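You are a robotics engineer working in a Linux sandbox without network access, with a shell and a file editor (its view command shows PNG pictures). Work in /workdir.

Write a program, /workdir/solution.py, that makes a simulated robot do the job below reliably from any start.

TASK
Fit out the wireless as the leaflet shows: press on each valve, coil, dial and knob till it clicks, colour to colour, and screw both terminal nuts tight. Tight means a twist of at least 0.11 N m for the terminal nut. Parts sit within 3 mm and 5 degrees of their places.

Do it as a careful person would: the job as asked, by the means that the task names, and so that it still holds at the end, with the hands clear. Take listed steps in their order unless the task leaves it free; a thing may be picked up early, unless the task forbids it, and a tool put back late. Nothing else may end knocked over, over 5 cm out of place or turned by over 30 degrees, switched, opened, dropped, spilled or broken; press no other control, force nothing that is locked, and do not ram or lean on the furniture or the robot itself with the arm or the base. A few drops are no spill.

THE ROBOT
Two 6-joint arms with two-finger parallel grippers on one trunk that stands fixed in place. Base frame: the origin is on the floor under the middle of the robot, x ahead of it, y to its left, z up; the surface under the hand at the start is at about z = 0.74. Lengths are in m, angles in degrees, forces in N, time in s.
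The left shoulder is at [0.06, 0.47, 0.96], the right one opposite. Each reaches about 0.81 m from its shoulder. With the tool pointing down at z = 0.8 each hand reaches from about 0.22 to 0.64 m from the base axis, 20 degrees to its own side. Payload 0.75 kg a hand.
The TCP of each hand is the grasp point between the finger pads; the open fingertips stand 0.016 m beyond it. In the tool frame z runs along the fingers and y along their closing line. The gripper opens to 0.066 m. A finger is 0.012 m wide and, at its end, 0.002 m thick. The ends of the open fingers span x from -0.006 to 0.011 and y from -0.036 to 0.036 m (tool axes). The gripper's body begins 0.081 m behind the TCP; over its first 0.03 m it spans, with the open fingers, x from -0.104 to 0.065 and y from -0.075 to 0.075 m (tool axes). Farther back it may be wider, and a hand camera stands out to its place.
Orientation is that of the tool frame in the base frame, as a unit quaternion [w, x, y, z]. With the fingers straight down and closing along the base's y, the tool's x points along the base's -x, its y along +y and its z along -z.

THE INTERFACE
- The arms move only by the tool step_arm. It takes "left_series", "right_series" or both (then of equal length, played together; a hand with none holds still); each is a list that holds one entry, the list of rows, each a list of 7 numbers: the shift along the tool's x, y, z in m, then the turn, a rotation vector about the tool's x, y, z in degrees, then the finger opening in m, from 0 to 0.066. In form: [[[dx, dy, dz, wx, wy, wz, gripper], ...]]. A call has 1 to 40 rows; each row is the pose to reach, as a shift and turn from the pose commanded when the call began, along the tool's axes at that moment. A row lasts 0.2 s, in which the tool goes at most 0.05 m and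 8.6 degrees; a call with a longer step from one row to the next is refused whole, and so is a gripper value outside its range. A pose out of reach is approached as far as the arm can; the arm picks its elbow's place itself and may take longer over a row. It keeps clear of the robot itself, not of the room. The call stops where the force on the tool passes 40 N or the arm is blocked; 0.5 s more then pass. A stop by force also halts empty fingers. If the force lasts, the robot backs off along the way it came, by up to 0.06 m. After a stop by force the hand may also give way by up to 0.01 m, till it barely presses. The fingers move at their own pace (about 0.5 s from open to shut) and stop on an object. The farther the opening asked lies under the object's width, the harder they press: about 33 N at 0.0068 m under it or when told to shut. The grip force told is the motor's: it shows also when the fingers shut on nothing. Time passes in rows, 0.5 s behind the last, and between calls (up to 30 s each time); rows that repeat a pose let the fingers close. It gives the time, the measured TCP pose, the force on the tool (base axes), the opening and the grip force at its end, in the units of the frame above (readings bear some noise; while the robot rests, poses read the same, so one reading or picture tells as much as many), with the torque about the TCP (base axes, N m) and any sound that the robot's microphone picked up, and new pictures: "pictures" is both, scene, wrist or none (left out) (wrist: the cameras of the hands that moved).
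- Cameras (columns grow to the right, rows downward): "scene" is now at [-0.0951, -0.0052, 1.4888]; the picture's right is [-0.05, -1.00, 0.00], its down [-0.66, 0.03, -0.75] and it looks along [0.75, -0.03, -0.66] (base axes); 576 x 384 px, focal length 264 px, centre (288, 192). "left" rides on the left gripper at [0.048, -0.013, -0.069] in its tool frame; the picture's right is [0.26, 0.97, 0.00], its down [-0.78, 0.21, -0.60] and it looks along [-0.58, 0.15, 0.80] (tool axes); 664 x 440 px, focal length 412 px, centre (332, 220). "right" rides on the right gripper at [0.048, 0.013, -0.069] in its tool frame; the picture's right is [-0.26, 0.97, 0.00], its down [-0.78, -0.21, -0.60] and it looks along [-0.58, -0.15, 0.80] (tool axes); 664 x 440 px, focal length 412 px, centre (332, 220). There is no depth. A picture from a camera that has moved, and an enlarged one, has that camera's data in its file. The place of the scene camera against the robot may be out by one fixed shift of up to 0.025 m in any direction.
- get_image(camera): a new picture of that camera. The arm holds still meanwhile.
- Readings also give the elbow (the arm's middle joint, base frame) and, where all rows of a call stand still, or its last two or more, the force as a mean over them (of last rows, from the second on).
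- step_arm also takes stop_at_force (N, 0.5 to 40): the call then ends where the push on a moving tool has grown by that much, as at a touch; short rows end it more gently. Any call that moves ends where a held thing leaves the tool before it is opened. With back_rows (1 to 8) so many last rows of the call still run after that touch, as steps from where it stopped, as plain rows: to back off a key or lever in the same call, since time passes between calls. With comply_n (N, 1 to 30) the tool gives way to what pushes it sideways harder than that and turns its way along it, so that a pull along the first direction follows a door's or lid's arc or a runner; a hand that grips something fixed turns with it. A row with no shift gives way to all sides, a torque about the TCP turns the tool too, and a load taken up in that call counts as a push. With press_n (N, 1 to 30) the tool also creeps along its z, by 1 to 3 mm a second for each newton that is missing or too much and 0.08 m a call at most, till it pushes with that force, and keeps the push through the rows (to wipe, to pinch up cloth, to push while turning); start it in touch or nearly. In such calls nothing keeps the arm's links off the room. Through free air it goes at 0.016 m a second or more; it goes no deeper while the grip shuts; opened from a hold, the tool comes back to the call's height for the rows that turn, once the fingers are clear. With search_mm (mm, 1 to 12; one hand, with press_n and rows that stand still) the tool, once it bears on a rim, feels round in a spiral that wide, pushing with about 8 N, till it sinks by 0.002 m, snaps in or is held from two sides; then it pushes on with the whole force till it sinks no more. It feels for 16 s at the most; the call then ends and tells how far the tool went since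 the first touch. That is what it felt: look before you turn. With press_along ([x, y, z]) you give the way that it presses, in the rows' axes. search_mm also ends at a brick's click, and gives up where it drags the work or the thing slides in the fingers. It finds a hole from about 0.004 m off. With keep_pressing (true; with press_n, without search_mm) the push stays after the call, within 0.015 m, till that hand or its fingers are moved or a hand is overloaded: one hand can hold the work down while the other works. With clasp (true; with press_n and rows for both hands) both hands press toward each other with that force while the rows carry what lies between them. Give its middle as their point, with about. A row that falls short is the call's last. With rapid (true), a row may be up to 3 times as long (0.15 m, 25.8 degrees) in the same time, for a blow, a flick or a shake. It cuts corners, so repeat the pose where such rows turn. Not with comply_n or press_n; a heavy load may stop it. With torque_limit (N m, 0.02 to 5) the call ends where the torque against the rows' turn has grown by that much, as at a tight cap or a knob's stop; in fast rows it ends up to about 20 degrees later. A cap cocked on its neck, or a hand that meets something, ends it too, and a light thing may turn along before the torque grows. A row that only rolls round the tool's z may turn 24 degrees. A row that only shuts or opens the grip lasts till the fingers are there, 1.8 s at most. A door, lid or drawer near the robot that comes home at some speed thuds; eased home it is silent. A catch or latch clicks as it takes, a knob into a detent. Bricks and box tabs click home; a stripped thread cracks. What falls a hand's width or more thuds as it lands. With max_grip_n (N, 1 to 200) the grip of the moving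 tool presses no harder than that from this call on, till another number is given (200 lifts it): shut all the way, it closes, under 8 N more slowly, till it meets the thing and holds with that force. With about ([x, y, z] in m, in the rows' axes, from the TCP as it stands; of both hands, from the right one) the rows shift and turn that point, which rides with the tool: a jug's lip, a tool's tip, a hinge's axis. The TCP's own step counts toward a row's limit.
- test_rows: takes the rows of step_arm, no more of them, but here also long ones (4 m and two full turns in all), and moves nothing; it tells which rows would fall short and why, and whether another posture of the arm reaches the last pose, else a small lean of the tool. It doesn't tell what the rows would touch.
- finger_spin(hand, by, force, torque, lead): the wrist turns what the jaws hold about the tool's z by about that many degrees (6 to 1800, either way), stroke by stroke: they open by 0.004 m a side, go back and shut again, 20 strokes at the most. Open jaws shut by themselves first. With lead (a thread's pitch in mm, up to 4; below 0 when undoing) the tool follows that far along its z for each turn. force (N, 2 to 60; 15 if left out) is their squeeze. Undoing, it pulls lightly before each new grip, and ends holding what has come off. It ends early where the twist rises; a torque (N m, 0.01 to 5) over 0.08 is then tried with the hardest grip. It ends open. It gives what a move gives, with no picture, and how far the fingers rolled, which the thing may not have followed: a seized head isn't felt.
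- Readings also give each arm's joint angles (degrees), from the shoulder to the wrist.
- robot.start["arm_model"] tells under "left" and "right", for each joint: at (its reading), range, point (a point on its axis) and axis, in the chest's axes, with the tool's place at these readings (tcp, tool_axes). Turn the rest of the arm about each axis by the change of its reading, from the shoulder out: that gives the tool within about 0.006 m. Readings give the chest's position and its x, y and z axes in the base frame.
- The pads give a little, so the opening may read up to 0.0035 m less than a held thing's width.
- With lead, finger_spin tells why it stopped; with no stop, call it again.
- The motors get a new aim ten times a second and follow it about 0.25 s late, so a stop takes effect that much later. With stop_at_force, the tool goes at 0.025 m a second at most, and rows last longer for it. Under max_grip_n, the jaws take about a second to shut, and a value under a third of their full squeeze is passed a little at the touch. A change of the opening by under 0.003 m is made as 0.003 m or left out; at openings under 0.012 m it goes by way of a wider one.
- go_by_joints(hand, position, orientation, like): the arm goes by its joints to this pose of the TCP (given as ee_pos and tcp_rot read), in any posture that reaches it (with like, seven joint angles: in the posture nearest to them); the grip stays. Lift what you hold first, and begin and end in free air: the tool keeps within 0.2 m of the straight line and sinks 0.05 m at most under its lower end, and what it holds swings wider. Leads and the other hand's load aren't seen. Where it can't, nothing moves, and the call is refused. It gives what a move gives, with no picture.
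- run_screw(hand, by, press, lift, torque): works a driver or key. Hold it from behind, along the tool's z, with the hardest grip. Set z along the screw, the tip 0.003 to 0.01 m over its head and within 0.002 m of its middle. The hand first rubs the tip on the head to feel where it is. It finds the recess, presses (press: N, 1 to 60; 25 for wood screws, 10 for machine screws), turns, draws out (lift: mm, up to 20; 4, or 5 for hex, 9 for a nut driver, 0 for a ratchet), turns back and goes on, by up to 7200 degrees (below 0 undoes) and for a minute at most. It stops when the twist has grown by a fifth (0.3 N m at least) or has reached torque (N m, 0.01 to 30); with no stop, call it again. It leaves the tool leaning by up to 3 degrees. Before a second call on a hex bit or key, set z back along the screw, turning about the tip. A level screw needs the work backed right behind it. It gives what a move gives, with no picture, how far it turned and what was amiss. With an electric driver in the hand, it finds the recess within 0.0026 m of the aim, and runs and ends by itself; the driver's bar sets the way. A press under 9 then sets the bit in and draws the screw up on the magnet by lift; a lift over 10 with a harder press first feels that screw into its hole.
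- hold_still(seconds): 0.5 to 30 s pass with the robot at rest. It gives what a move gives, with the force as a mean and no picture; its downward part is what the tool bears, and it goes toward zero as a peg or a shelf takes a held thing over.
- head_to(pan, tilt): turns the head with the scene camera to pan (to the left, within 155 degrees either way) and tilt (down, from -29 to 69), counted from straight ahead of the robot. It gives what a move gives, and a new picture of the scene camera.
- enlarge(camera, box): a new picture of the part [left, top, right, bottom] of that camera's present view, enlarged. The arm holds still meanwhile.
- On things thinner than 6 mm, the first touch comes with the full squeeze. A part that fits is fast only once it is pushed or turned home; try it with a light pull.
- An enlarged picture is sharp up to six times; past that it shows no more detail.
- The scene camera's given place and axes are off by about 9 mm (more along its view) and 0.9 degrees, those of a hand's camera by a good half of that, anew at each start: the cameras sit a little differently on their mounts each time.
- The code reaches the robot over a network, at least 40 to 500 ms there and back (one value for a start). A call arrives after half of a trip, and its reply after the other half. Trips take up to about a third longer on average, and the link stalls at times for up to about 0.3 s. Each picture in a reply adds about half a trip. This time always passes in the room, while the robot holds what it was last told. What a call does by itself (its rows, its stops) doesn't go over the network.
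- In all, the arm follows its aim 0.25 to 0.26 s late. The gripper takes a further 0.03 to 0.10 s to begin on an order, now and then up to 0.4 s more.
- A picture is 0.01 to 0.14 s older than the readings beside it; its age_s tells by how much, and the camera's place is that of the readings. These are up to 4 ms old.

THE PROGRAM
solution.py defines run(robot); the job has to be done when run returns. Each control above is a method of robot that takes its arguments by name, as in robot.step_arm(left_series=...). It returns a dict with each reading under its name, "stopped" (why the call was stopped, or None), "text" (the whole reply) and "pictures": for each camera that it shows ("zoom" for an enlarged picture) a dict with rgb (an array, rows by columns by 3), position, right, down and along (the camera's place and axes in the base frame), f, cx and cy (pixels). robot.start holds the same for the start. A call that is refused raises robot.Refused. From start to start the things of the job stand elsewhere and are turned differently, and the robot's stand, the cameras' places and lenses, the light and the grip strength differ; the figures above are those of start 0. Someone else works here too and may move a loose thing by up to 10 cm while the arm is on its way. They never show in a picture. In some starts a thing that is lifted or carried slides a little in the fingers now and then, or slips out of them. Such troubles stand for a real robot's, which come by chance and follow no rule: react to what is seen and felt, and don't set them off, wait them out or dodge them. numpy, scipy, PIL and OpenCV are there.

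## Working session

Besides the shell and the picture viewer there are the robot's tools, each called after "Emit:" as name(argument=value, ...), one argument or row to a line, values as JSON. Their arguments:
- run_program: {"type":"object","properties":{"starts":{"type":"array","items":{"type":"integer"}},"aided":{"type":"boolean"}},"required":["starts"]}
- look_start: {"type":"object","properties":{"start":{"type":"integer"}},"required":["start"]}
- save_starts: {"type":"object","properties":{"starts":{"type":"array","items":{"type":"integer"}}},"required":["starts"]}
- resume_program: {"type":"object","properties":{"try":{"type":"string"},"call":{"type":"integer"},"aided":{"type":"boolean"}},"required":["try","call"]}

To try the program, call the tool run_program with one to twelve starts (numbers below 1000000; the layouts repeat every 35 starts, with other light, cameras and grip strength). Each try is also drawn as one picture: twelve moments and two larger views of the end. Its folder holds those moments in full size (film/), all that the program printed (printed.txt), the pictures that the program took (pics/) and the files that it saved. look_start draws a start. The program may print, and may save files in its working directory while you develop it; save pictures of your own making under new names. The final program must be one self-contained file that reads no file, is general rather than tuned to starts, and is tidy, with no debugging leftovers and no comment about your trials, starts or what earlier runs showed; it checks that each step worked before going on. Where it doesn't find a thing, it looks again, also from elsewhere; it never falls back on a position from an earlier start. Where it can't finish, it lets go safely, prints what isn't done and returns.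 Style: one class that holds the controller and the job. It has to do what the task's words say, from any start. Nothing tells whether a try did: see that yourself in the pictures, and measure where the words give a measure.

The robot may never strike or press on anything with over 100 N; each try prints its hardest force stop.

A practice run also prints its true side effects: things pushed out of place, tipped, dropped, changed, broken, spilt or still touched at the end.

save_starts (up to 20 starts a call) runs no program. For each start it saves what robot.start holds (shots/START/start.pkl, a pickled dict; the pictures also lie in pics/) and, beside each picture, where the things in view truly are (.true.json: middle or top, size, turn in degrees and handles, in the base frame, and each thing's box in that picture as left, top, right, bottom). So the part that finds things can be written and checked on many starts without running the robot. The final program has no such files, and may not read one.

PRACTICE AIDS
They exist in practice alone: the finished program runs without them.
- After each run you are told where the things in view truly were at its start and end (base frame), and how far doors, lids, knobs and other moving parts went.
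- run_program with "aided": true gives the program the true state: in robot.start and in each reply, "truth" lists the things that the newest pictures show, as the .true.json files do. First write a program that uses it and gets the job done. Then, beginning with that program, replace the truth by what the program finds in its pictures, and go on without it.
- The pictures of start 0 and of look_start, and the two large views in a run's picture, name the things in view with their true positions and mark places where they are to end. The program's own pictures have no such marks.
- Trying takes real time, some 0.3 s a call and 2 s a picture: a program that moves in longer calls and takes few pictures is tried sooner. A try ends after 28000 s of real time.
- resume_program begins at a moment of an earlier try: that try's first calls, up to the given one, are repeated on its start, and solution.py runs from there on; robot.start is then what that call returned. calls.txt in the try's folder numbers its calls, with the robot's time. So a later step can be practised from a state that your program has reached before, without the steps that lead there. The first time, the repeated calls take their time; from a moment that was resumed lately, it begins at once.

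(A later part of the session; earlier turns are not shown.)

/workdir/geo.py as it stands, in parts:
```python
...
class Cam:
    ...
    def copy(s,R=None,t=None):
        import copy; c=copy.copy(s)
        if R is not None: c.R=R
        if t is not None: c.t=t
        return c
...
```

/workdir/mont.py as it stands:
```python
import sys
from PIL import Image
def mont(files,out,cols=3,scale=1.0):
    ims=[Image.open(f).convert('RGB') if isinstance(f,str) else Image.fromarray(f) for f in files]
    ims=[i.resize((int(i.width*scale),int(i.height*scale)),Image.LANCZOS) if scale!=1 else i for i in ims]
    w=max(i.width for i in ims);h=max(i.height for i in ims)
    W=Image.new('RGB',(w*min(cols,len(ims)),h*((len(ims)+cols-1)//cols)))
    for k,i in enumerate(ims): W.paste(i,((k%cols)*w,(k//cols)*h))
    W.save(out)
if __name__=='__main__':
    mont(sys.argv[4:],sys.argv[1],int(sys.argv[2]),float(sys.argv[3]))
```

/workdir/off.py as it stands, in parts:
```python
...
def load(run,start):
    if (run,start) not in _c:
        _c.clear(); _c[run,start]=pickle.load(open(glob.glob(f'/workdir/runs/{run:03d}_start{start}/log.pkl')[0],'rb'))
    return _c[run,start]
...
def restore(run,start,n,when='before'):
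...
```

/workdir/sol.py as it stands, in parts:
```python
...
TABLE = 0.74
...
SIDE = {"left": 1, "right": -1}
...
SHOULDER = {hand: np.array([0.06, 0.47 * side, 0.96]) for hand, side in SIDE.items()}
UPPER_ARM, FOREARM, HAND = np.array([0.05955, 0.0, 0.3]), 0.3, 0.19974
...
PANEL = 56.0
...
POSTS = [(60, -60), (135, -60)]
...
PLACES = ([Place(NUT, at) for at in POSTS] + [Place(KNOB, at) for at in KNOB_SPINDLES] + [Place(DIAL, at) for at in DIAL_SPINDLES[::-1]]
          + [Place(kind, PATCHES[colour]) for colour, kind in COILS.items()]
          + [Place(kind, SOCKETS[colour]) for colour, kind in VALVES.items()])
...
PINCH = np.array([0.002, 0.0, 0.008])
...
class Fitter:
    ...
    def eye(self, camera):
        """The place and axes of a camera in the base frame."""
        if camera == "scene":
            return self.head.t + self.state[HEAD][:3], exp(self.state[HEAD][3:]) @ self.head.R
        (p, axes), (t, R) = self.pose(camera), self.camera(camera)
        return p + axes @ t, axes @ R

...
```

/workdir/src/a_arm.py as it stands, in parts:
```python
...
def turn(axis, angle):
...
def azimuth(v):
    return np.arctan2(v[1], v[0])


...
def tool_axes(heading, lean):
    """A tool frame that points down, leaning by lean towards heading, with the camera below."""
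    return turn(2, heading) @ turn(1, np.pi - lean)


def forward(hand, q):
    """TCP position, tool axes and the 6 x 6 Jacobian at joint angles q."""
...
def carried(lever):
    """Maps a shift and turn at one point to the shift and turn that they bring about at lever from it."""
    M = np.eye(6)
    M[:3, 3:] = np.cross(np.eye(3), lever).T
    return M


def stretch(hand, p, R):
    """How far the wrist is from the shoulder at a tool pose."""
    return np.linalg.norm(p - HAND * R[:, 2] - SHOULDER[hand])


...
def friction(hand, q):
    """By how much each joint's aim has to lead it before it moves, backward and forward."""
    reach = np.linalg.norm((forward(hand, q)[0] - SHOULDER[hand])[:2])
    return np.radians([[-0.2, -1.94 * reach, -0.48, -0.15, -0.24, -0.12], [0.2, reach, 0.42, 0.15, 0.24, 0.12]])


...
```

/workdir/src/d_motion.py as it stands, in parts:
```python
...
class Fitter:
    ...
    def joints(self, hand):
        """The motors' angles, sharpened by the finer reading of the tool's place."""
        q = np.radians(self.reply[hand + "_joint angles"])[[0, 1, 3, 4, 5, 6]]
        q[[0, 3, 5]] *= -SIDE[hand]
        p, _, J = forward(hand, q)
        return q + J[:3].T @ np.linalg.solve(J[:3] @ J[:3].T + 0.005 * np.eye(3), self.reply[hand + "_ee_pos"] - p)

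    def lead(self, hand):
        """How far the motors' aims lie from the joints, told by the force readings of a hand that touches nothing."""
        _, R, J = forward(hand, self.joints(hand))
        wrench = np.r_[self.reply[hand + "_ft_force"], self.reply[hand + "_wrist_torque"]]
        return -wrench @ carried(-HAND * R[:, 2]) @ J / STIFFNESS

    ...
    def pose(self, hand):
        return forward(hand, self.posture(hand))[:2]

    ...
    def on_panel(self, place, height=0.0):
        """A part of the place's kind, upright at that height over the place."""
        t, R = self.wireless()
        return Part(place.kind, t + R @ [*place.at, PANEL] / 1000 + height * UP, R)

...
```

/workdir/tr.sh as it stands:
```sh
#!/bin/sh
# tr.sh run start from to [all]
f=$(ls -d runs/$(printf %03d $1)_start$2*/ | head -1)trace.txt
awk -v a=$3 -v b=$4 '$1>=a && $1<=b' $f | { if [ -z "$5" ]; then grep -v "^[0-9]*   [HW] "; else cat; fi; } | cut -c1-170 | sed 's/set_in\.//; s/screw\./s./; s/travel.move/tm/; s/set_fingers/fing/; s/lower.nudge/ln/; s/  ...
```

```bash
cd /workdir; cat > q8.py <<'EOF'
from off import *
import sys
np.set_printoptions(precision=2,suppress=True,linewidth=220,formatter={'float':lambda v:'%5.2f'%v})
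D=np.degrees
def feats(h,q):
    p,R,J=forward(h,q); w=p-HAND*R[:,2]
    Jw=carried(w-p)@J
    return J[2],Jw[2]
X=[];Y=[];W=[]
for run,start in [(26,2)]:
    L=load(run,start); f=restore(run,start,5); prev={}
    for e,n in zip(L,L[1:]):
        if e['name']!='step_arm': continue
        h='left' if 'left_series' in e['args'] else 'right'
        if 'move' not in e['by'] or e['stopped']: prev.pop(h,None); continue
        mid=n['name']=='step_arm' and n['by']==e['by'] and len(list(e['args'].values())[0][0])==20
        if mid: continue
        f.reply=e; q=f.joints(h); A=n['before']['aim'][h]-n['before']['astray'][h]/3
        a=D(q+f.lead(h)-A); F=feats(h,q)
        if h in prev:
            Y.append(a-0.75*prev[h][0]); X.append(np.array(F)-prev[h][1]); W.append((e['n'],h))
        prev[h]=(a,np.array(F))
X=np.array(X);Y=np.array(Y); print(len(Y))
for j in (0,1,2,3,4):
    for cols in ([0],[1],[0,1]):
        A=X[:,cols,j]; c=np.linalg.lstsq(A,Y[:,j],rcond=None)[0]
        print(j,cols,c,'sd %.2f -> %.2f'%(Y[:,j].std(),(Y[:,j]-A@c).std()))
EOF
python q8.py
```

```text
67
0 [0] [ 0.00] sd 0.25 -> 0.25
0 [1] [ 0.00] sd 0.25 -> 0.25
0 [0, 1] [ 0.00  0.00] sd 0.25 -> 0.25
1 [0] [-0.89] sd 0.32 -> 0.30
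1 [1] [-0.97] sd 0.32 -> 0.30
1 [0, 1] [ 0.03 -1.00] sd 0.32 -> 0.30
2 [0] [-2.30] sd 0.40 -> 0.38
2 [1] [-2.21] sd 0.40 -> 0.38
2 [0, 1] [-0.88 -1.63] sd 0.40 -> 0.37
3 [0] [-1.31] sd 1.17 -> 1.17
3 [1] [30976938351487884.00] sd 1.17 -> 1.10
3 [0, 1] [-1.31  0.00] sd 1.17 -> 1.17
4 [0] [-2.79] sd 0.41 -> 0.40
4 [1] [-691753625871427.88] sd 0.41 -> 0.41
4 [0, 1] [-2.79 -0.00] sd 0.41 -> 0.40
```

```bash
cd /workdir; cat > q8.py <<'EOF'
from off import *
import sys
np.set_printoptions(precision=1,suppress=True,linewidth=220,formatter={'float':lambda v:'%5.1f'%v})
D=np.degrees
out=[]
for run,start in [(26,2)]:
    L=load(run,start); f=restore(run,start,5); prev={}
    for e,n in zip(L,L[1:]):
        if e['name']!='step_arm': continue
        h='left' if 'left_series' in e['args'] else 'right'
        if 'move' not in e['by'] or e['stopped']: prev.pop(h,None); continue
        mid=n['name']=='step_arm' and n['by']==e['by'] and len(list(e['args'].values())[0][0])==20
        if mid: continue
        f.reply=e; q=f.joints(h); A=n['before']['aim'][h]-n['before']['astray'][h]/3
        p,R,J=forward(h,q); r=(p-SHOULDER[h])*[1,1,0]; reach=np.linalg.norm(r); B=turn(2,azimuth(r))
        ld=f.lead(h); lo,hi=friction(h,q); 
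        d=(J@(q+np.clip(ld,1.3*lo,1.3*hi)-A))[:3]@B*1000
        out.append((h,e['n'],reach,d,(J@(q-A))[:3]@B*1000,D(ld),[b for b in e['by'] if b not in('call','play','send','move','run','fit')][-2:]))
for o in out:
    if o[0]=='left': print(o[1],'%.2f'%o[2],o[3],o[4],o[5],*o[6])
EOF
python q8.py
```

```text
1 0.29 [ -1.5  -1.3  -1.1] [ -0.4  -0.8   1.5] [  0.0   0.1   0.4  -0.1  -0.2  -0.0] park travel
9 0.45 [ -0.1   2.3  -0.6] [ -3.5   1.0  -1.3] [  0.1   0.3  -0.5   0.1  -0.2   0.0] calibrate travel
11 0.55 [ -1.9   0.8  -2.7] [ -2.9   0.7  -0.4] [ -0.0   0.5  -0.5   0.2   0.2   0.0] calibrate travel
13 0.48 [  0.5   0.6  -0.5] [  1.5   0.6  -6.0] [ -0.0  -0.9   0.4  -0.2  -0.1  -0.0] calibrate travel
15 0.55 [ -0.1  -2.3  -2.7] [ -1.0  -2.1   0.6] [ -0.1   0.5  -0.4   0.2   0.0   0.0] calibrate travel
17 0.29 [ -0.7  -2.5  -1.7] [  2.7  -2.8  -1.5] [ -0.0  -0.5   0.5   0.2   0.2   0.0] park travel
30 0.31 [  1.4  -0.5   1.5] [  4.5  -0.4   4.4] [ -0.0   0.3   0.4   0.1  -0.1   0.0] inspect travel
32 0.38 [  1.3  -2.3   0.7] [  4.3  -2.2   4.1] [ -0.0   0.4   0.3  -0.1  -0.2  -0.0] take travel
33 0.39 [  1.4   0.5   0.2] [ -1.4  -0.1   0.7] [  0.1   0.4  -0.5  -0.2  -0.2  -0.0] take
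39 0.38 [ -0.9  -0.2  -1.3] [  1.1  -0.5  -4.3] [  0.1  -0.8   0.5   0.1   0.2   0.0] take
41 0.66 [ -1.9   1.7  -4.8] [ -3.0   2.9  -2.5] [ -0.1   0.5  -0.5  -0.2   0.2  -0.0] set_in travel
45 0.66 [  0.2   2.7  -1.7] [  1.8   3.4   5.0] [ -0.1   0.4   0.3   0.2  -0.2   0.0] set_in
56 0.29 [ -1.1   0.1  -2.1] [ -2.3   0.3  -7.7] [  0.0  -0.6  -0.5  -0.1   0.2  -0.0] park travel
147 0.35 [  0.9   0.5   1.2] [ -2.8   1.2   0.8] [ -0.1   0.3  -0.5  -0.1  -0.1  -0.0] inspect travel
149 0.42 [  2.0  -2.0   0.3] [ -1.9  -2.6  -0.1] [  0.1   0.3  -0.6  -0.0  -0.2  -0.0] take travel
150 0.42 [  0.4  -0.4  -0.7] [ -1.5  -0.0   0.3] [ -0.1   0.4  -0.4  -0.1  -0.2  -0.0] take
156 0.42 [ -1.1   0.7  -2.5] [  0.3   0.8  -5.6] [ -0.1  -0.8   0.4  -0.2   0.2  -0.0] take
159 0.71 [ -0.8   4.3  -8.8] [ -2.6   1.6  -7.7] [  0.2   0.4  -0.5  -0.1  -0.2  -0.0] set_in travel
163 0.71 [ -2.7   0.9  -8.6] [ -1.0   1.7   0.2] [ -0.1   0.6   0.2   0.2  -0.2   0.0] set_in
175 0.29 [ -1.4  -1.6  -0.8] [ -3.0  -1.6  -6.6] [ -0.0  -0.5  -0.6   0.0   0.2   0.0] park travel
335 0.42 [ -1.1   0.5  -0.1] [ -4.4   0.8   0.2] [ -0.0   0.4  -0.5   0.0  -0.2   0.0] inspect travel
337 0.49 [ -1.1   0.4  -1.7] [ -0.0  -0.7   2.3] [  0.1   0.5   0.0   0.2  -0.2   0.0] take travel
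338 0.50 [  1.4   0.9   0.2] [ -1.3   1.3   1.1] [ -0.1   0.4  -0.5  -0.1  -0.2  -0.0] take
344 0.49 [ -1.7  -2.3  -3.1] [ -0.7  -1.8  -7.9] [ -0.1  -0.9   0.4  -0.1   0.2  -0.0] take
346 0.66 [ -2.2   1.8  -2.3] [ -3.2   1.3   0.4] [  0.1   0.5  -0.5  -0.1   0.2  -0.0] set_in travel
350 0.66 [ -0.5  -0.3  -1.8] [  1.7   2.5   6.3] [ -0.3   0.5   0.4   0.1  -0.2   0.0] set_in
367 0.29 [ -1.9  -1.2  -1.6] [  1.0  -1.1  -1.9] [  0.0  -0.6   0.4  -0.1   0.2  -0.0] park travel
380 0.52 [ -1.3   1.2  -0.8] [ -3.9   1.3   0.6] [ -0.0   0.5  -0.5  -0.2  -0.2  -0.0] watch travel
398 0.29 [ -0.5  -0.5  -1.0] [  2.7  -1.3  -0.9] [  0.1  -0.5   0.5   0.2   0.2   0.0] park travel
412 0.54 [ -0.8   3.0  -1.8] [ -3.6   2.5  -0.5] [  0.1   0.5  -0.5  -0.2  -0.2  -0.0] watch travel
434 0.29 [ -1.4  -1.7  -0.8] [ -2.5  -2.5  -6.2] [  0.0  -0.6  -0.5   0.2   0.2   0.0] park travel
448 0.58 [ -2.3   0.9  -4.9] [ -3.3   2.6  -1.1] [ -0.1   0.6  -0.4  -0.1   0.2  -0.0] watch travel
470 0.29 [ -0.4  -0.5  -1.2] [ -1.2  -1.1  -6.1] [ -0.0  -0.5  -0.4   0.2   0.2   0.0] park travel
472 0.46 [ -1.4   0.2  -0.5] [ -3.3   0.1   2.1] [ -0.0   0.6  -0.4   0.1  -0.2   0.0] inspect travel
474 0.54 [ -0.2  -3.3  -0.7] [  0.4  -1.6   3.8] [ -0.2   0.5  -0.0   0.1  -0.2   0.0] take travel
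475 0.54 [  1.3   1.1  -0.0] [ -1.1   1.2   2.0] [  0.0   0.6  -0.5  -0.2  -0.2  -0.0] take
481 0.54 [  1.4  -0.7  -0.6] [ -4.0  -0.2 -13.5] [ -0.1  -1.2  -0.3   0.1   0.2   0.0] take
483 0.61 [ -0.7   2.5  -4.1] [  0.3   1.7   3.2] [  0.0   0.7   0.1   0.2  -0.2   0.0] set_in travel
487 0.61 [  0.1   0.5  -1.5] [  1.5  -0.7   5.3] [  0.1   0.5   0.2   0.1  -0.2   0.0] set_in
504 0.29 [ -2.7  -0.1  -3.0] [  0.6  -0.8  -2.5] [  0.1  -0.5   0.5   0.1   0.2   0.0] park travel
505 0.48 [  1.2   1.3   1.6] [ -2.4   2.8   1.6] [ -0.2   0.4  -0.6  -0.2  -0.2  -0.0] inspect travel
507 0.56 [ -0.3  -0.4  -0.9] [ -0.4  -0.9   3.5] [  0.1   0.6  -0.2  -0.2  -0.1  -0.0] take travel
508 0.56 [ -0.6   1.8  -2.2] [ -1.4   1.4   2.3] [  0.1   0.7  -0.4  -0.2  -0.2  -0.0] take
514 0.56 [  0.1   1.9  -1.4] [ -5.6   0.9 -15.9] [  0.1  -1.3  -0.4  -0.1   0.2  -0.0] take
516 0.57 [ -0.5   2.2   0.7] [  1.4   0.1   7.5] [  0.4   0.5   0.4  -0.2  -0.2  -0.0] set_in travel
520 0.57 [  0.2  -0.3  -2.0] [  3.0   0.8   6.4] [ -0.1   0.6   0.4  -0.1  -0.2  -0.0] set_in
```

```bash
cd /workdir; cat > q9.py <<'EOF'
from off import *
import sys
np.set_printoptions(precision=2,suppress=True,linewidth=220,formatter={'float':lambda v:'%5.2f'%v})
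D=np.degrees
X=[];Y=[]
for run,start in [(26,2)]:
    L=load(run,start); f=restore(run,start,5); rec=[]
    acc={h:np.zeros(6) for h in SIDE}; seg={h:0 for h in SIDE}
    for e,n in zip(L,L[1:]):
        if e['name']!='step_arm': continue
        h='left' if 'left_series' in e['args'] else 'right'
        if e['stopped']: seg[h]+=1; acc[h]=np.zeros(6); continue
        if 'move' not in e['by']: continue
        mid=n['name']=='step_arm' and n['by']==e['by'] and len(list(e['args'].values())[0][0])==20
        if mid: continue
        f.reply=e; q=f.joints(h); A=n['before']['aim'][h]-n['before']['astray'][h]/3
        p,R,J=forward(h,q); ld=f.lead(h)
        rec.append((h,seg[h],(J@(q+ld-A))[:3],J,acc[h].copy(),e['n'],R))
        # correction applied, as a tool-frame shift and turn
        c=J@(n['before']['astray'][h]/3); acc[h]=acc[h]+np.r_[R.T@c[:3],R.T@c[3:]]
# model: d = sag - R*acc + R*const(seg)
keys=sorted({(r[0],r[1]) for r in rec}); print(keys)
for js in ([],[1],[2],[1,2],[1,2,4]):
  for useacc in (0,):
    A=[];y=[]
    for h,s,d,J,acc,n,R in rec:
        row=np.zeros((3,len(js)+3*len(keys)))
        for i,j in enumerate(js): row[:,i]=-J[:3,j]*J[2,j]*np.pi/180
        k=keys.index((h,s)); row[:,len(js)+3*k:len(js)+3*k+3]=np.eye(3)
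        A.append(row); y.append(d)
    A=np.vstack(A); y=np.concatenate(y); c=np.linalg.lstsq(A,y,rcond=None)[0]
    print(js,c[:len(js)],((y-A@c).reshape(-1,3).std(0)*1000))
EOF
python q9.py
```

```text
[('left', 0), ('right', 0), ('right', 1)]
[] [] [ 2.10  1.56  2.29]
[1] [ 0.56] [ 2.16  1.49  1.99]
[2] [ 2.12] [ 2.12  1.29  1.89]
[1, 2] [ 0.23  1.80] [ 2.14  1.29  1.82]
[1, 2, 4] [ 0.23  1.81 -0.16] [ 2.14  1.29  1.83]
```

```bash
cd /workdir; cat > q10.py <<'EOF'
from off import *
import sys
np.set_printoptions(precision=1,suppress=True,linewidth=220,formatter={'float':lambda v:'%5.1f'%v})
run,start,a,b,pl=map(int,sys.argv[1:6]); h=sys.argv[6]
L=load(run,start); f=restore(run,start,a)
for e in L[a-1:b]:
    if e['name']!='step_arm' or h+'_series' not in e['args']: continue
    f.reply=e; p,R=f.pose(h); t=f.on_panel(PLACES[pl]).t; d=p+R@[0,0,.008]-t
    pa,Ra,_=forward(h,f.joints(h)); A=L[e['n']]['before']['aim'][h]; pb,Rb,_=forward(h,A)
    print(e['n'],[x for x in e['by'] if x not in('call','play','send')][-1][:6].ljust(6),'tip',d*1000,'tool',-(d*[1,1,0])@R[:,:2]*1000,'lean %.1f'%np.degrees(np.arccos(-R[2,2])),'q',np.degrees(f.joints(h)),'w %.1f'%(e[h+'_gripper_width']*1000))
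EOF
python q10.py 26 2 59 88 0 right;python q10.py 26 2 101 126 0 right
```

```text
59 move   tip [  0.4  -0.4  20.5] tool [  0.0   0.6] lean 0.4 q [ 46.1  48.2  59.8  -1.9  72.9  -1.1] w 43.9
60 set_fi tip [  0.2  -0.9  18.9] tool [ -0.5   0.8] lean 0.6 q [ 46.1  48.3  59.9  -1.9  72.9  -1.1] w 40.0
61 roll   tip [ -0.1  -0.3  17.5] tool [  0.1  -0.3] lean 0.5 q [ 46.2  48.3  60.1  -2.0  72.5 -134.6] w 40.0
63 nudge  tip [ -0.4  -0.7  15.9] tool [  0.4  -0.7] lean 0.8 q [ 46.2  48.6  59.9  -2.0  72.7 -134.8] w 40.0
65 nudge  tip [  0.0  -0.3  15.5] tool [ -0.0  -0.3] lean 0.8 q [ 46.2  48.8  59.6  -2.0  72.8 -134.8] w 40.0
67 set_fi tip [  0.1  -0.4  15.5] tool [ -0.1  -0.4] lean 0.8 q [ 46.1  48.8  59.5  -1.9  72.9 -134.9] w 24.2
68 roll   tip [  0.1  -0.1  14.8] tool [  0.1  -0.1] lean 1.1 q [ 46.1  49.1  59.1  -1.7  73.3 134.6] w 24.2
69 set_fi tip [  0.1   0.0  14.8] tool [ -0.0  -0.1] lean 1.0 q [ 46.1  49.1  59.1  -1.7  73.3 134.7] w 40.0
70 roll   tip [  0.8   0.4  14.8] tool [ -0.8   0.5] lean 0.9 q [ 46.1  49.2  59.0  -1.9  73.1 -134.5] w 40.0
71 set_fi tip [  1.1  -0.3  15.1] tool [ -1.1  -0.3] lean 1.0 q [ 46.1  49.2  58.9  -2.0  73.3 -134.9] w 24.2
72 roll   tip [ -0.0   1.0  14.4] tool [ -1.0   0.0] lean 1.0 q [ 46.2  49.3  58.8  -1.7  73.3 134.7] w 24.2
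73 set_fi tip [  0.2   1.2  14.3] tool [ -1.2  -0.2] lean 0.9 q [ 46.2  49.3  58.8  -1.7  73.2 135.1] w 40.0
74 roll   tip [  0.8   0.7  13.4] tool [ -0.8   0.7] lean 0.9 q [ 46.2  49.3  59.0  -1.9  73.0 -134.5] w 40.0
75 set_fi tip [  1.4  -0.5  13.1] tool [ -1.4  -0.5] lean 1.0 q [ 46.1  49.4  59.0  -2.0  73.1 -134.9] w 23.7
76 roll   tip [ -0.2   0.9  11.0] tool [ -0.9   0.2] lean 1.1 q [ 46.2  49.6  58.9  -1.8  73.0 134.7] w 22.8
77 set_fi tip [ -0.2   0.9  11.1] tool [ -0.9   0.2] lean 1.1 q [ 46.2  49.6  58.9  -1.8  73.1 135.0] w 39.8
78 roll   tip [ -0.0   0.7  11.4] tool [  0.0   0.7] lean 1.2 q [ 46.2  49.6  58.8  -1.9  73.2 -134.7] w 39.8
79 set_fi tip [  0.2  -0.3  11.4] tool [ -0.2  -0.3] lean 1.3 q [ 46.2  49.6  58.8  -2.0  73.3 -134.8] w 22.8
80 set_fi tip [  0.3   0.6  11.3] tool [ -0.3   0.6] lean 1.1 q [ 46.2  49.6  58.8  -1.8  73.1 -134.8] w 39.8
81 roll   tip [ -0.0   0.5  11.3] tool [  0.4  -0.3] lean 1.2 q [ 46.2  49.6  58.8  -1.8  73.2 -14.9] w 39.8
83 nudge  tip [  1.0   2.2  15.5] tool [  2.4  -0.3] lean 1.1 q [ 46.2  49.6  57.9  -1.8  73.9 -14.5] w 39.8
85 set_fi tip [  1.3   2.4  16.0] tool [  2.8  -0.1] lean 1.0 q [ 46.2  49.7  57.8  -1.8  74.0 -14.4] w 24.4
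86 roll   tip [  1.5   2.4  16.1] tool [  2.9  -0.0] lean 1.0 q [ 46.2  49.7  57.8  -1.8  74.0 -11.6] w 24.4
87 roll   tip [  1.8   2.3  16.0] tool [  2.9   0.0] lean 1.0 q [ 46.2  49.7  57.7  -1.8  74.0  -8.7] w 24.4
88 roll   tip [  1.9   2.2  16.0] tool [  2.9   0.0] lean 1.0 q [ 46.2  49.7  57.7  -1.8  74.0  -6.1] w 24.4
101 set_fi tip [  1.2   2.7  15.7] tool [  1.9  -2.2] lean 1.1 q [ 46.3  49.9  57.2  -1.8  74.5  28.8] w 40.3
102 roll   tip [  2.1   3.5  15.5] tool [ -2.1   3.5] lean 0.8 q [ 46.3  49.9  57.2  -1.9  74.2 -134.7] w 40.3
104 nudge  tip [  1.0  -0.4  12.1] tool [ -1.0  -0.4] lean 1.4 q [ 46.1  49.9  58.0  -1.9  74.1 -135.2] w 40.3
106 nudge  tip [ -0.3   0.5  13.6] tool [  0.3   0.5] lean 1.4 q [ 46.3  49.7  58.1  -1.9  74.2 -135.1] w 40.3
108 set_fi tip [ -0.3  -0.8  13.7] tool [  0.3  -0.8] lean 1.5 q [ 46.2  49.6  58.3  -2.0  74.2 -135.0] w 24.6
109 roll   tip [ -0.1   0.6  14.1] tool [ -0.6   0.0] lean 1.2 q [ 46.2  49.6  58.3  -1.8  74.0 134.2] w 24.2
110 set_fi tip [ -1.7  -0.0  14.3] tool [  0.0   1.7] lean 1.6 q [ 46.2  49.5  58.3  -1.6  74.4 134.7] w 40.3
111 roll   tip [ -2.0  -0.5  15.1] tool [  2.0  -0.5] lean 1.7 q [ 46.3  49.4  58.3  -1.7  74.6 -134.6] w 40.3
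112 set_fi tip [ -2.1  -0.7  15.4] tool [  2.1  -0.7] lean 1.8 q [ 46.3  49.4  58.3  -1.8  74.7 -135.0] w 24.4
113 roll   tip [  0.2  -2.6  15.4] tool [  2.6  -0.2] lean 1.7 q [ 46.0  49.4  58.3  -1.9  74.6 134.5] w 24.4
114 set_fi tip [ -2.7  -0.5  15.9] tool [  0.5   2.7] lean 1.9 q [ 46.4  49.4  58.3  -1.9  74.9 135.1] w 40.3
115 roll   tip [ -2.2  -0.1  15.8] tool [  2.2  -0.1] lean 1.6 q [ 46.4  49.3  58.4  -1.9  74.5 -134.6] w 40.3
116 set_fi tip [ -2.2  -0.5  15.9] tool [  2.2  -0.5] lean 1.6 q [ 46.3  49.3  58.5  -1.8  74.5 -134.9] w 24.4
117 roll   tip [ -0.2  -3.1  15.9] tool [  3.1   0.2] lean 1.8 q [ 46.0  49.3  58.4  -1.8  74.7 134.4] w 24.4
118 set_fi tip [ -2.6  -0.5  16.0] tool [  0.5   2.6] lean 1.7 q [ 46.3  49.3  58.4  -1.6  74.7 134.6] w 40.3
119 roll   tip [ -2.5  -0.2  16.9] tool [  2.5  -0.2] lean 1.7 q [ 46.4  49.2  58.4  -1.8  74.7 -134.8] w 40.3
120 set_fi tip [ -2.0  -1.0  16.8] tool [  2.0  -1.0] lean 1.7 q [ 46.3  49.2  58.4  -2.0  74.7 -135.0] w 24.4
121 roll   tip [ -0.5  -2.5  16.8] tool [  2.5   0.5] lean 1.7 q [ 46.0  49.2  58.4  -1.8  74.7 134.4] w 24.4
122 set_fi tip [ -2.6  -0.2  17.1] tool [  0.2   2.6] lean 1.7 q [ 46.4  49.2  58.4  -1.8  74.7 134.8] w 40.3
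123 roll   tip [ -2.3  -0.0  18.3] tool [  2.3  -0.0] lean 1.6 q [ 46.4  49.1  58.3  -1.9  74.8 -134.9] w 40.3
124 set_fi tip [ -2.1  -1.1  18.3] tool [  2.1  -1.0] lean 1.7 q [ 46.3  49.1  58.3  -1.9  74.9 -135.0] w 24.4
125 roll   tip [ -0.5  -0.6  18.5] tool [  0.3   0.7] lean 1.4 q [ 46.2  49.1  58.3  -1.9  74.6 103.9] w 24.8
126 set_fi tip [ -0.2  -1.1  17.5] tool [  0.9   0.8] lean 1.3 q [ 46.2  49.1  58.5  -1.9  74.4 103.0] w 39.8
```

```bash
cd /workdir; tail -3 runs/026_start2/calls.txt; ls runs/026_start2 runs/026_start2/pics | head -20; ls runs/026_start2/pics | wc -l; python - <<'EOF'
from off import *
L=load(26,2)
import collections
c=collections.Counter(); T=collections.Counter(); last=0
for e in L:
    k=[b for b in e['by'] if b not in('call','play','send','run','fit')]; k=(k[0],e['name'])
    c[k]+=1
    if 't' in e: T[k]+=e['t']-last; last=e['t']
for k in c: print(k,c[k],round(T[k]))
EOF
ls -la --time-style=full-iso runs/026_start2/ | head -20; ./tr.sh 26 2 334 400 all
```

```text
535 741.7 s step_arm
536 743.2 s step_arm
537 744.7 s step_arm
runs/026_start2:
calls.txt
film
film.png
log.pkl
pics
printed.txt
solution.py
trace.txt

runs/026_start2/pics:
000_left.json
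000_left.png
000_right.json
000_right.png
000_scene.json
000_scene.png
002_left.json
002_left.png
003_left.json
282
('prepare', 'step_arm') 16 45
('prepare', 'head_to') 1 1
('prepare', 'enlarge') 4 0
('prepare', 'get_image') 8 0
('take', 'step_arm') 56 112
('take', 'get_image') 32 0
('set_in', 'step_arm') 62 135
('set_in', 'get_image') 24 0
('set_in', 'enlarge') 24 0
('let_go', 'step_arm') 14 22
('park', 'step_arm') 15 55
('screw', 'step_arm') 208 321
('screw', 'get_image') 41 0
('press', 'step_arm') 32 53
total 31608
drwxr-xr-x  4 agent agent     4096 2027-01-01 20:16:24.230247209 +0000 .
drwxr-xr-x 39 agent agent     4096 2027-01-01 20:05:55.882220706 +0000 ..
-rw-r--r--  1 agent agent    11177 1970-01-01 00:00:00.000000000 +0000 calls.txt
drwxr-xr-x  2 agent agent     4096 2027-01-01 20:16:24.186247207 +0000 film
-rw-r--r--  1 agent agent  1634796 1970-01-01 00:00:00.000000000 +0000 film.png
-rw-r--r--  1 agent agent 30636163 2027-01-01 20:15:55.554245999 +0000 log.pkl
drwxr-xr-x  2 agent agent    12288 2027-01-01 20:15:41.070051933 +0000 pics
-rw-r--r--  1 agent agent      341 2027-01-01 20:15:55.477355528 +0000 printed.txt
-rw-r--r--  1 agent agent      400 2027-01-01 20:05:55.886220706 +0000 solution.py
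-rw-r--r--  1 agent agent    39154 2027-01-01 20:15:55.518245998 +0000 trace.txt
334 r s.park.tm 13 F [8.8 1.9 0.8] Tz 0.0 w 0.0442 
334 tight False
334 PLAN 2 knob left lean 39 cost 1 [500.6 234.6 737.9] [533.3 0.6 796.5]
335 l take.inspect.tm 9 F [-6.9 4.4 2.4] Tz -0.01 w 0.0345 
337 l take.tm 7 F [-2.4 -0.1 4.8] Tz 0.09 w 0.0405 
338 l take.move 3 F [-6.8 4.1 5. ] Tz -0.08 w 0.0405 
340 l take.nudge 6 F [3.1 -1.1 5.3] Tz 0.07 w 0.0405 
342 l take.nudge 4 F [-9.2 3.7 3.6] Tz 0.08 w 0.0405 
343 l take.fing 3 F [-5.2 1.5 4.9] Tz 0.1 w 0.0246 
344 l take.move 4 F [8.5 -3.8 -8.6] Tz -0.05 w 0.0246 
345 H left 0.74/82 [0.7 -0.5 -0.3] [-0.5 0. 0. ]
346 l tm 11 F [-12.3 11.6 1. ] Tz 0.01 w 0.0246 off [-2.6 1.7 35.1] tilt 0.6 
347 r watch.tm 12 F [-7.4 -5.5 1.6] Tz 0.13 w 0.066 
348 H left 0.77/82 [-0.7 0.6 0.3] [0.1 0.1 -0. ]
348 W left 0.81/156 [-2.1 -2.2 -0.1] [-0.1 0.2 -0.2]
349 H right NONE
349 W right 0.79/234 [0. 0.1 -0. ] [0. -0. 0.]
349 LOOK [-1.1 3.7 35.9] tilt 0.8 true [-1.2 3.5 36. ] tilt 1
350 l move 4 F [2.4 -0.3 3.6] Tz 0.01 w 0.0246 off [-0.7 0.8 21.7] tilt 0.4 
351 l ln 3 F [-13.5 13.2 1.5] Tz 0.04 w 0.0246 off [-0.6 0.9 17.4] tilt 0.9 
352 H left 0.75/82 [0. -0. 0.] [-0.1 -0.1 0. ]
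352 W left 0.75/84 [-0.3 0. -0. ] [0.1 0. -0.1]
353 H right 0.78/22 [0.1 0.4 0.6] [-0.8 -0.9 0. ]
353 W right 0.80/234 [-0.1 0.1 -0. ] [-0. -0. 0.1]
353 LOOK [-0.4 0.9 17.4] tilt 0.3 true [-1.2 1.5 17. ] tilt 1
354 l ln 2 F [-12.3 12.3 2.3] Tz 0.03 w 0.0246 off [0.1 0.2 15.9] tilt 0.3 
355 l ln 3 F [-10.1 11.9 2.9] Tz 0.03 w 0.0246 off [-0.8 -1.3 11.8] tilt 0.5 
356 l ln 3 F [-9.2 7.8 6.5] Tz -0.03 w 0.0246 off [0.7 -0.9 10.4] tilt 0.4 
357 H left 0.75/82 [-0. 0. -0.] [0.3 0.3 0. ]
357 W left 0.78/72 [0.1 -0.3 0.3] [-0.1 0.2 0. ]
358 H right 0.80/23 [0.6 0.2 0.6] [0.2 0.3 -0. ]
358 W right 0.80/230 [-0.3 -0.2 -0.2] [-0. 0.1 -0.1]
358 LOOK [0.4 -0.7 10.4] tilt 0.7 true [-0.2 -0.5 10. ] tilt 2
359 l press.push 4 F [-2.3 2.7 3.8] Tz -0.06 w 0.0246 off [-0.3 0. 3.3] tilt 1.2 
360 l press.push 4 F [-3. 3.9 7.7] Tz -0.04 w 0.0246 off [-0.5 -0.2 1.9] tilt 1.2 
361 l press.push 4 F [1.6 -1.6 12.7] Tz -0.05 w 0.0246 off [-0.4 -0.3 1.6] tilt 1.2 
362 l press.push 4 F [1. -0.2 17.2] Tz 0.0 w 0.0246 off [-0.4 -0. 1. ] tilt 1.3 
363 l press.push 4 F [5.5 -5.5 19.6] Tz -0.01 w 0.0246 off [-0.3 -0.1 0.4] tilt 1.2 snap
364 l let_go.ease 3 F [-4.1 2.3 -1. ] Tz 0.0 w 0.0246 off [-0.4 0.1 0.7] tilt 1.3 
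365 l let_go.fing 3 F [0.8 0.4 0. ] Tz 0.06 w 0.0345 off [-0.2 0.7 0.8] tilt 1.3 
366 r park.tm 12 F [-0.1 0.2 -5.7] Tz 0.04 w 0.066 
367 l park.tm 18 F [9.4 -1.9 1.4] Tz -0.01 w 0.0345 
367 fitted knob
367 PLAN 3 knob right lean 24 cost 1 [429.9 -401.7 738.6] [520.7 -56.3 796.5]
368 r take.inspect.tm 7 F [1.3 -0.6 5.4] Tz -0.08 w 0.066 
370 r take.tm 4 F [-1.9 0.4 4.8] Tz 0.06 w 0.0409 
371 r take.move 3 F [-5.7 -0.8 5.5] Tz -0.04 w 0.0409 
373 r take.nudge 3 F [-6.3 -2.2 4.9] Tz -0.07 w 0.0409 
375 r take.nudge 4 F [-7.3 -1. 6.6] Tz 0.05 w 0.0409 
376 r take.fing 3 F [-6.1 -0.8 4.4] Tz 0.08 w 0.0248 
377 r take.move 4 F [4. 2.5 -9. ] Tz -0.02 w 0.0248 
378 H right 0.72/82 [0.2 0.1 -0.3] [1.1 0.2 -0. ]
379 r tm 15 F [-12.3 -12.2 0.9] Tz 0.0 w 0.0248 off [-3.4 -1. 33.6] tilt 1.0 
380 l watch.tm 15 F [-8.6 6.3 1. ] Tz -0.16 w 0.0655 
381 H right 0.72/82 [0.1 0.1 -0.1] [0.6 0.1 -0. ]
381 W right 0.80/134 [-1.8 -2.9 0.1] [-0.7 -0.2 0. ]
382 H left 0.83/22 [-2.8 2.5 -2. ] [-1.2 0.2 -0.2]
382 W left 0.80/218 [0.7 -1.7 -0.9] [-0.1 -0.2 0.1]
382 LOOK [-0.5 1.6 33.8] tilt 0.8 true [-0.1 1.7 33. ] tilt 1
383 r move 4 F [2.6 2. 4.2] Tz -0.12 w 0.0248 off [0.4 -2. 21.7] tilt 0.5 
384 r ln 3 F [-12.9 -12.7 1. ] Tz 0.04 w 0.0248 off [0.8 -1.7 18.9] tilt 1.0 
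385 H right 0.72/82 [-0.1 0. -0. ] [0.8 0.2 -0. ]
385 W right 0.80/121 [-0.5 -0.2 0.5] [0.1 0.3 -0.1]
386 H left 0.82/21 [-0.1 -0.5 1.5] [-0.5 -0.7 0. ]
386 W left 0.81/199 [-0.3 -1.3 -0.6] [-0.1 0. -0.1]
386 LOOK [0.8 -1.4 18.8] tilt 0.8 true [0.9 -1.3 18. ] tilt 1
387 r ln 2 F [-10.9 -11.7 0.8] Tz 0.06 w 0.0248 off [0.1 0.3 16.5] tilt 0.9 
388 r ln 4 F [-9.5 -8.4 2.8] Tz -0.05 w 0.0248 off [-0.2 0.6 10. ] tilt 1.1 
389 r ln 3 F [-8.2 -8.5 3.9] Tz 0.01 w 0.0248 off [0.1 0.6 8. ] tilt 1.2 
390 H right 0.74/82 [-0.2 -0. -0. ] [0.6 0.4 -0. ]
390 W right 0.80/117 [-0.1 -0.1 0.2] [-0. 0.1 0.1]
391 H left 0.82/21 [0.2 0.3 -0.1] [-0.8 0.1 0. ]
391 W left 0.81/179 [-0.2 0.1 -0.3] [0. 0. -0.]
391 LOOK [0. 0.6 7.9] tilt 1.3 true [-0.1 0.7 7. ] tilt 2
392 r press.push 4 F [-3.3 -3.8 4.2] Tz -0.05 w 0.0248 off [-0.5 0.4 2.2] tilt 1.5 
393 r press.push 4 F [0.7 0.3 8. ] Tz -0.02 w 0.0248 off [-0.5 0.3 1.9] tilt 1.5 
394 r press.push 4 F [6. 4.2 15.1] Tz -0.02 w 0.0248 off [-0.1 0.3 1.5] tilt 1.5 
395 r press.push 4 F [0.9 0.2 15.1] Tz 0.02 w 0.0248 off [-0.2 0.1 0.8] tilt 1.6 snap
396 r let_go.ease 3 F [-7.7 -7.1 -0.8] Tz 0.06 w 0.0248 off [-0.4 0.3 0.7] tilt 1.7 
397 r let_go.fing 3 F [-2.1 -1.9 0. ] Tz 0.06 w 0.0338 off [0.9 0.1 1. ] tilt 1.6 
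398 l park.tm 15 F [9.1 -2.2 1.6] Tz 0.01 w 0.0655 
399 r park.tm 17 F [9.3 1.5 1.4] Tz -0.02 w 0.0338 
399 fitted knob
399 PLAN 4 knob right lean 12 cost 1 [419.8 -336. 741.1] [506.2 -113.7 796.5]
400 r take.inspect.tm 10 F [1.4 -0.2 4.8] Tz 0.11 w 0.0338 
```

```bash
cd /workdir; cat t7.py; python - <<'EOF'
from off import *
import json
out=[]
for s in range(35):
    T=json.load(open(glob.glob(f'shots/{s}/pics/*scene.true.json')[0]))
    T=T if isinstance(T,list) else T.get('things') or list(T.values())[0]
    w=[t for t in T if 'wireless' in t['name']][0]
    r=[]
    for at in POSTS:
        nut=np.r_[w['centre'][:2],TABLE]+turn(2,np.radians(w['yaw']))@[*at,PANEL+15]/1000; tip=PINCH*[0,0,1]
        hand=min(SIDE,key=lambda h:np.linalg.norm(nut-SHOULDER[h]))
        r.append(next(l for l in np.arange(0,.6,.01) if stretch(hand,nut-tool_axes(azimuth(nut-SHOULDER[hand]),l)@tip,tool_axes(azimuth(nut-SHOULDER[hand]),l))<.592))
    out.append('%d:%.0f/%.0f'%(s,*np.degrees(r)))
print(*out)
EOF
```

```text
from off import *
import json,sys
def layout(n):
    r=R0(); r.start=pickle.load(open(f'shots/{n}/start.pkl','rb')); f=Fitter(r); T={}
    for g in glob.glob(f'shots/{n}/pics/*.true.json'):
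        j=json.load(open(g)); j=j if isinstance(j,list) else j.get('things') or list(j.values())[0]
        for t in j: T[t['name'],tuple(t.get('centre') or t.get('middle'))]=t
    for (name,c),t in T.items():
        if 'wireless' in name: f.state[WIRELESS]=c[0],c[1],np.radians(t['yaw'])
        elif kind_of(t): f.loose.append(Part(kind_of(t),np.r_[c[:2],TABLE],turn(2,np.radians(t['yaw']))))
    return f
if __name__=='__main__':
  for n in map(int,sys.argv[1:]):
    f=layout(n); out=[]; t0=time.time()
    if f.missing(): out.append('MISSING %s'%[k.name for k in f.missing()])
    for place in PLACES:
        s=''
        for leg in range(3):
            try: g=f.plan(place)
            except RuntimeError as e: s+='X'; f.loose=[p for p in f.loose if p.kind is not place.kind or place.kind in(KNOB,NUT,DIAL)]; break
            f.loose=[p for p in f.loose if p is not g.part]
            s+='%s%d/%d'%(g.hand[0].upper(),round(np.degrees(g.lean)),g.cost)
            if g.goal.t[2]>TABLE+.01: break
            f.loose.append(g.goal); s+='>'
        f.fitted.append(place); out.append(s)
    print(n,' '.join(out),'%.0fs'%(time.time()-t0),flush=True)
0:9/0 1:5/0 2:0/0 3:7/0 4:0/0 5:0/0 6:3/0 7:6/0 8:5/0 9:0/0 10:6/0 11:0/0 12:6/0 13:3/0 14:3/0 15:7/1 16:3/0 17:0/0 18:7/0 19:1/0 20:1/0 21:0/0 22:0/0 23:0/0 24:7/0 25:8/0 26:1/0 27:0/0 28:6/0 29:0/0 30:0/0 31:0/0 32:0/0 33:5/0 34:0/0
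```

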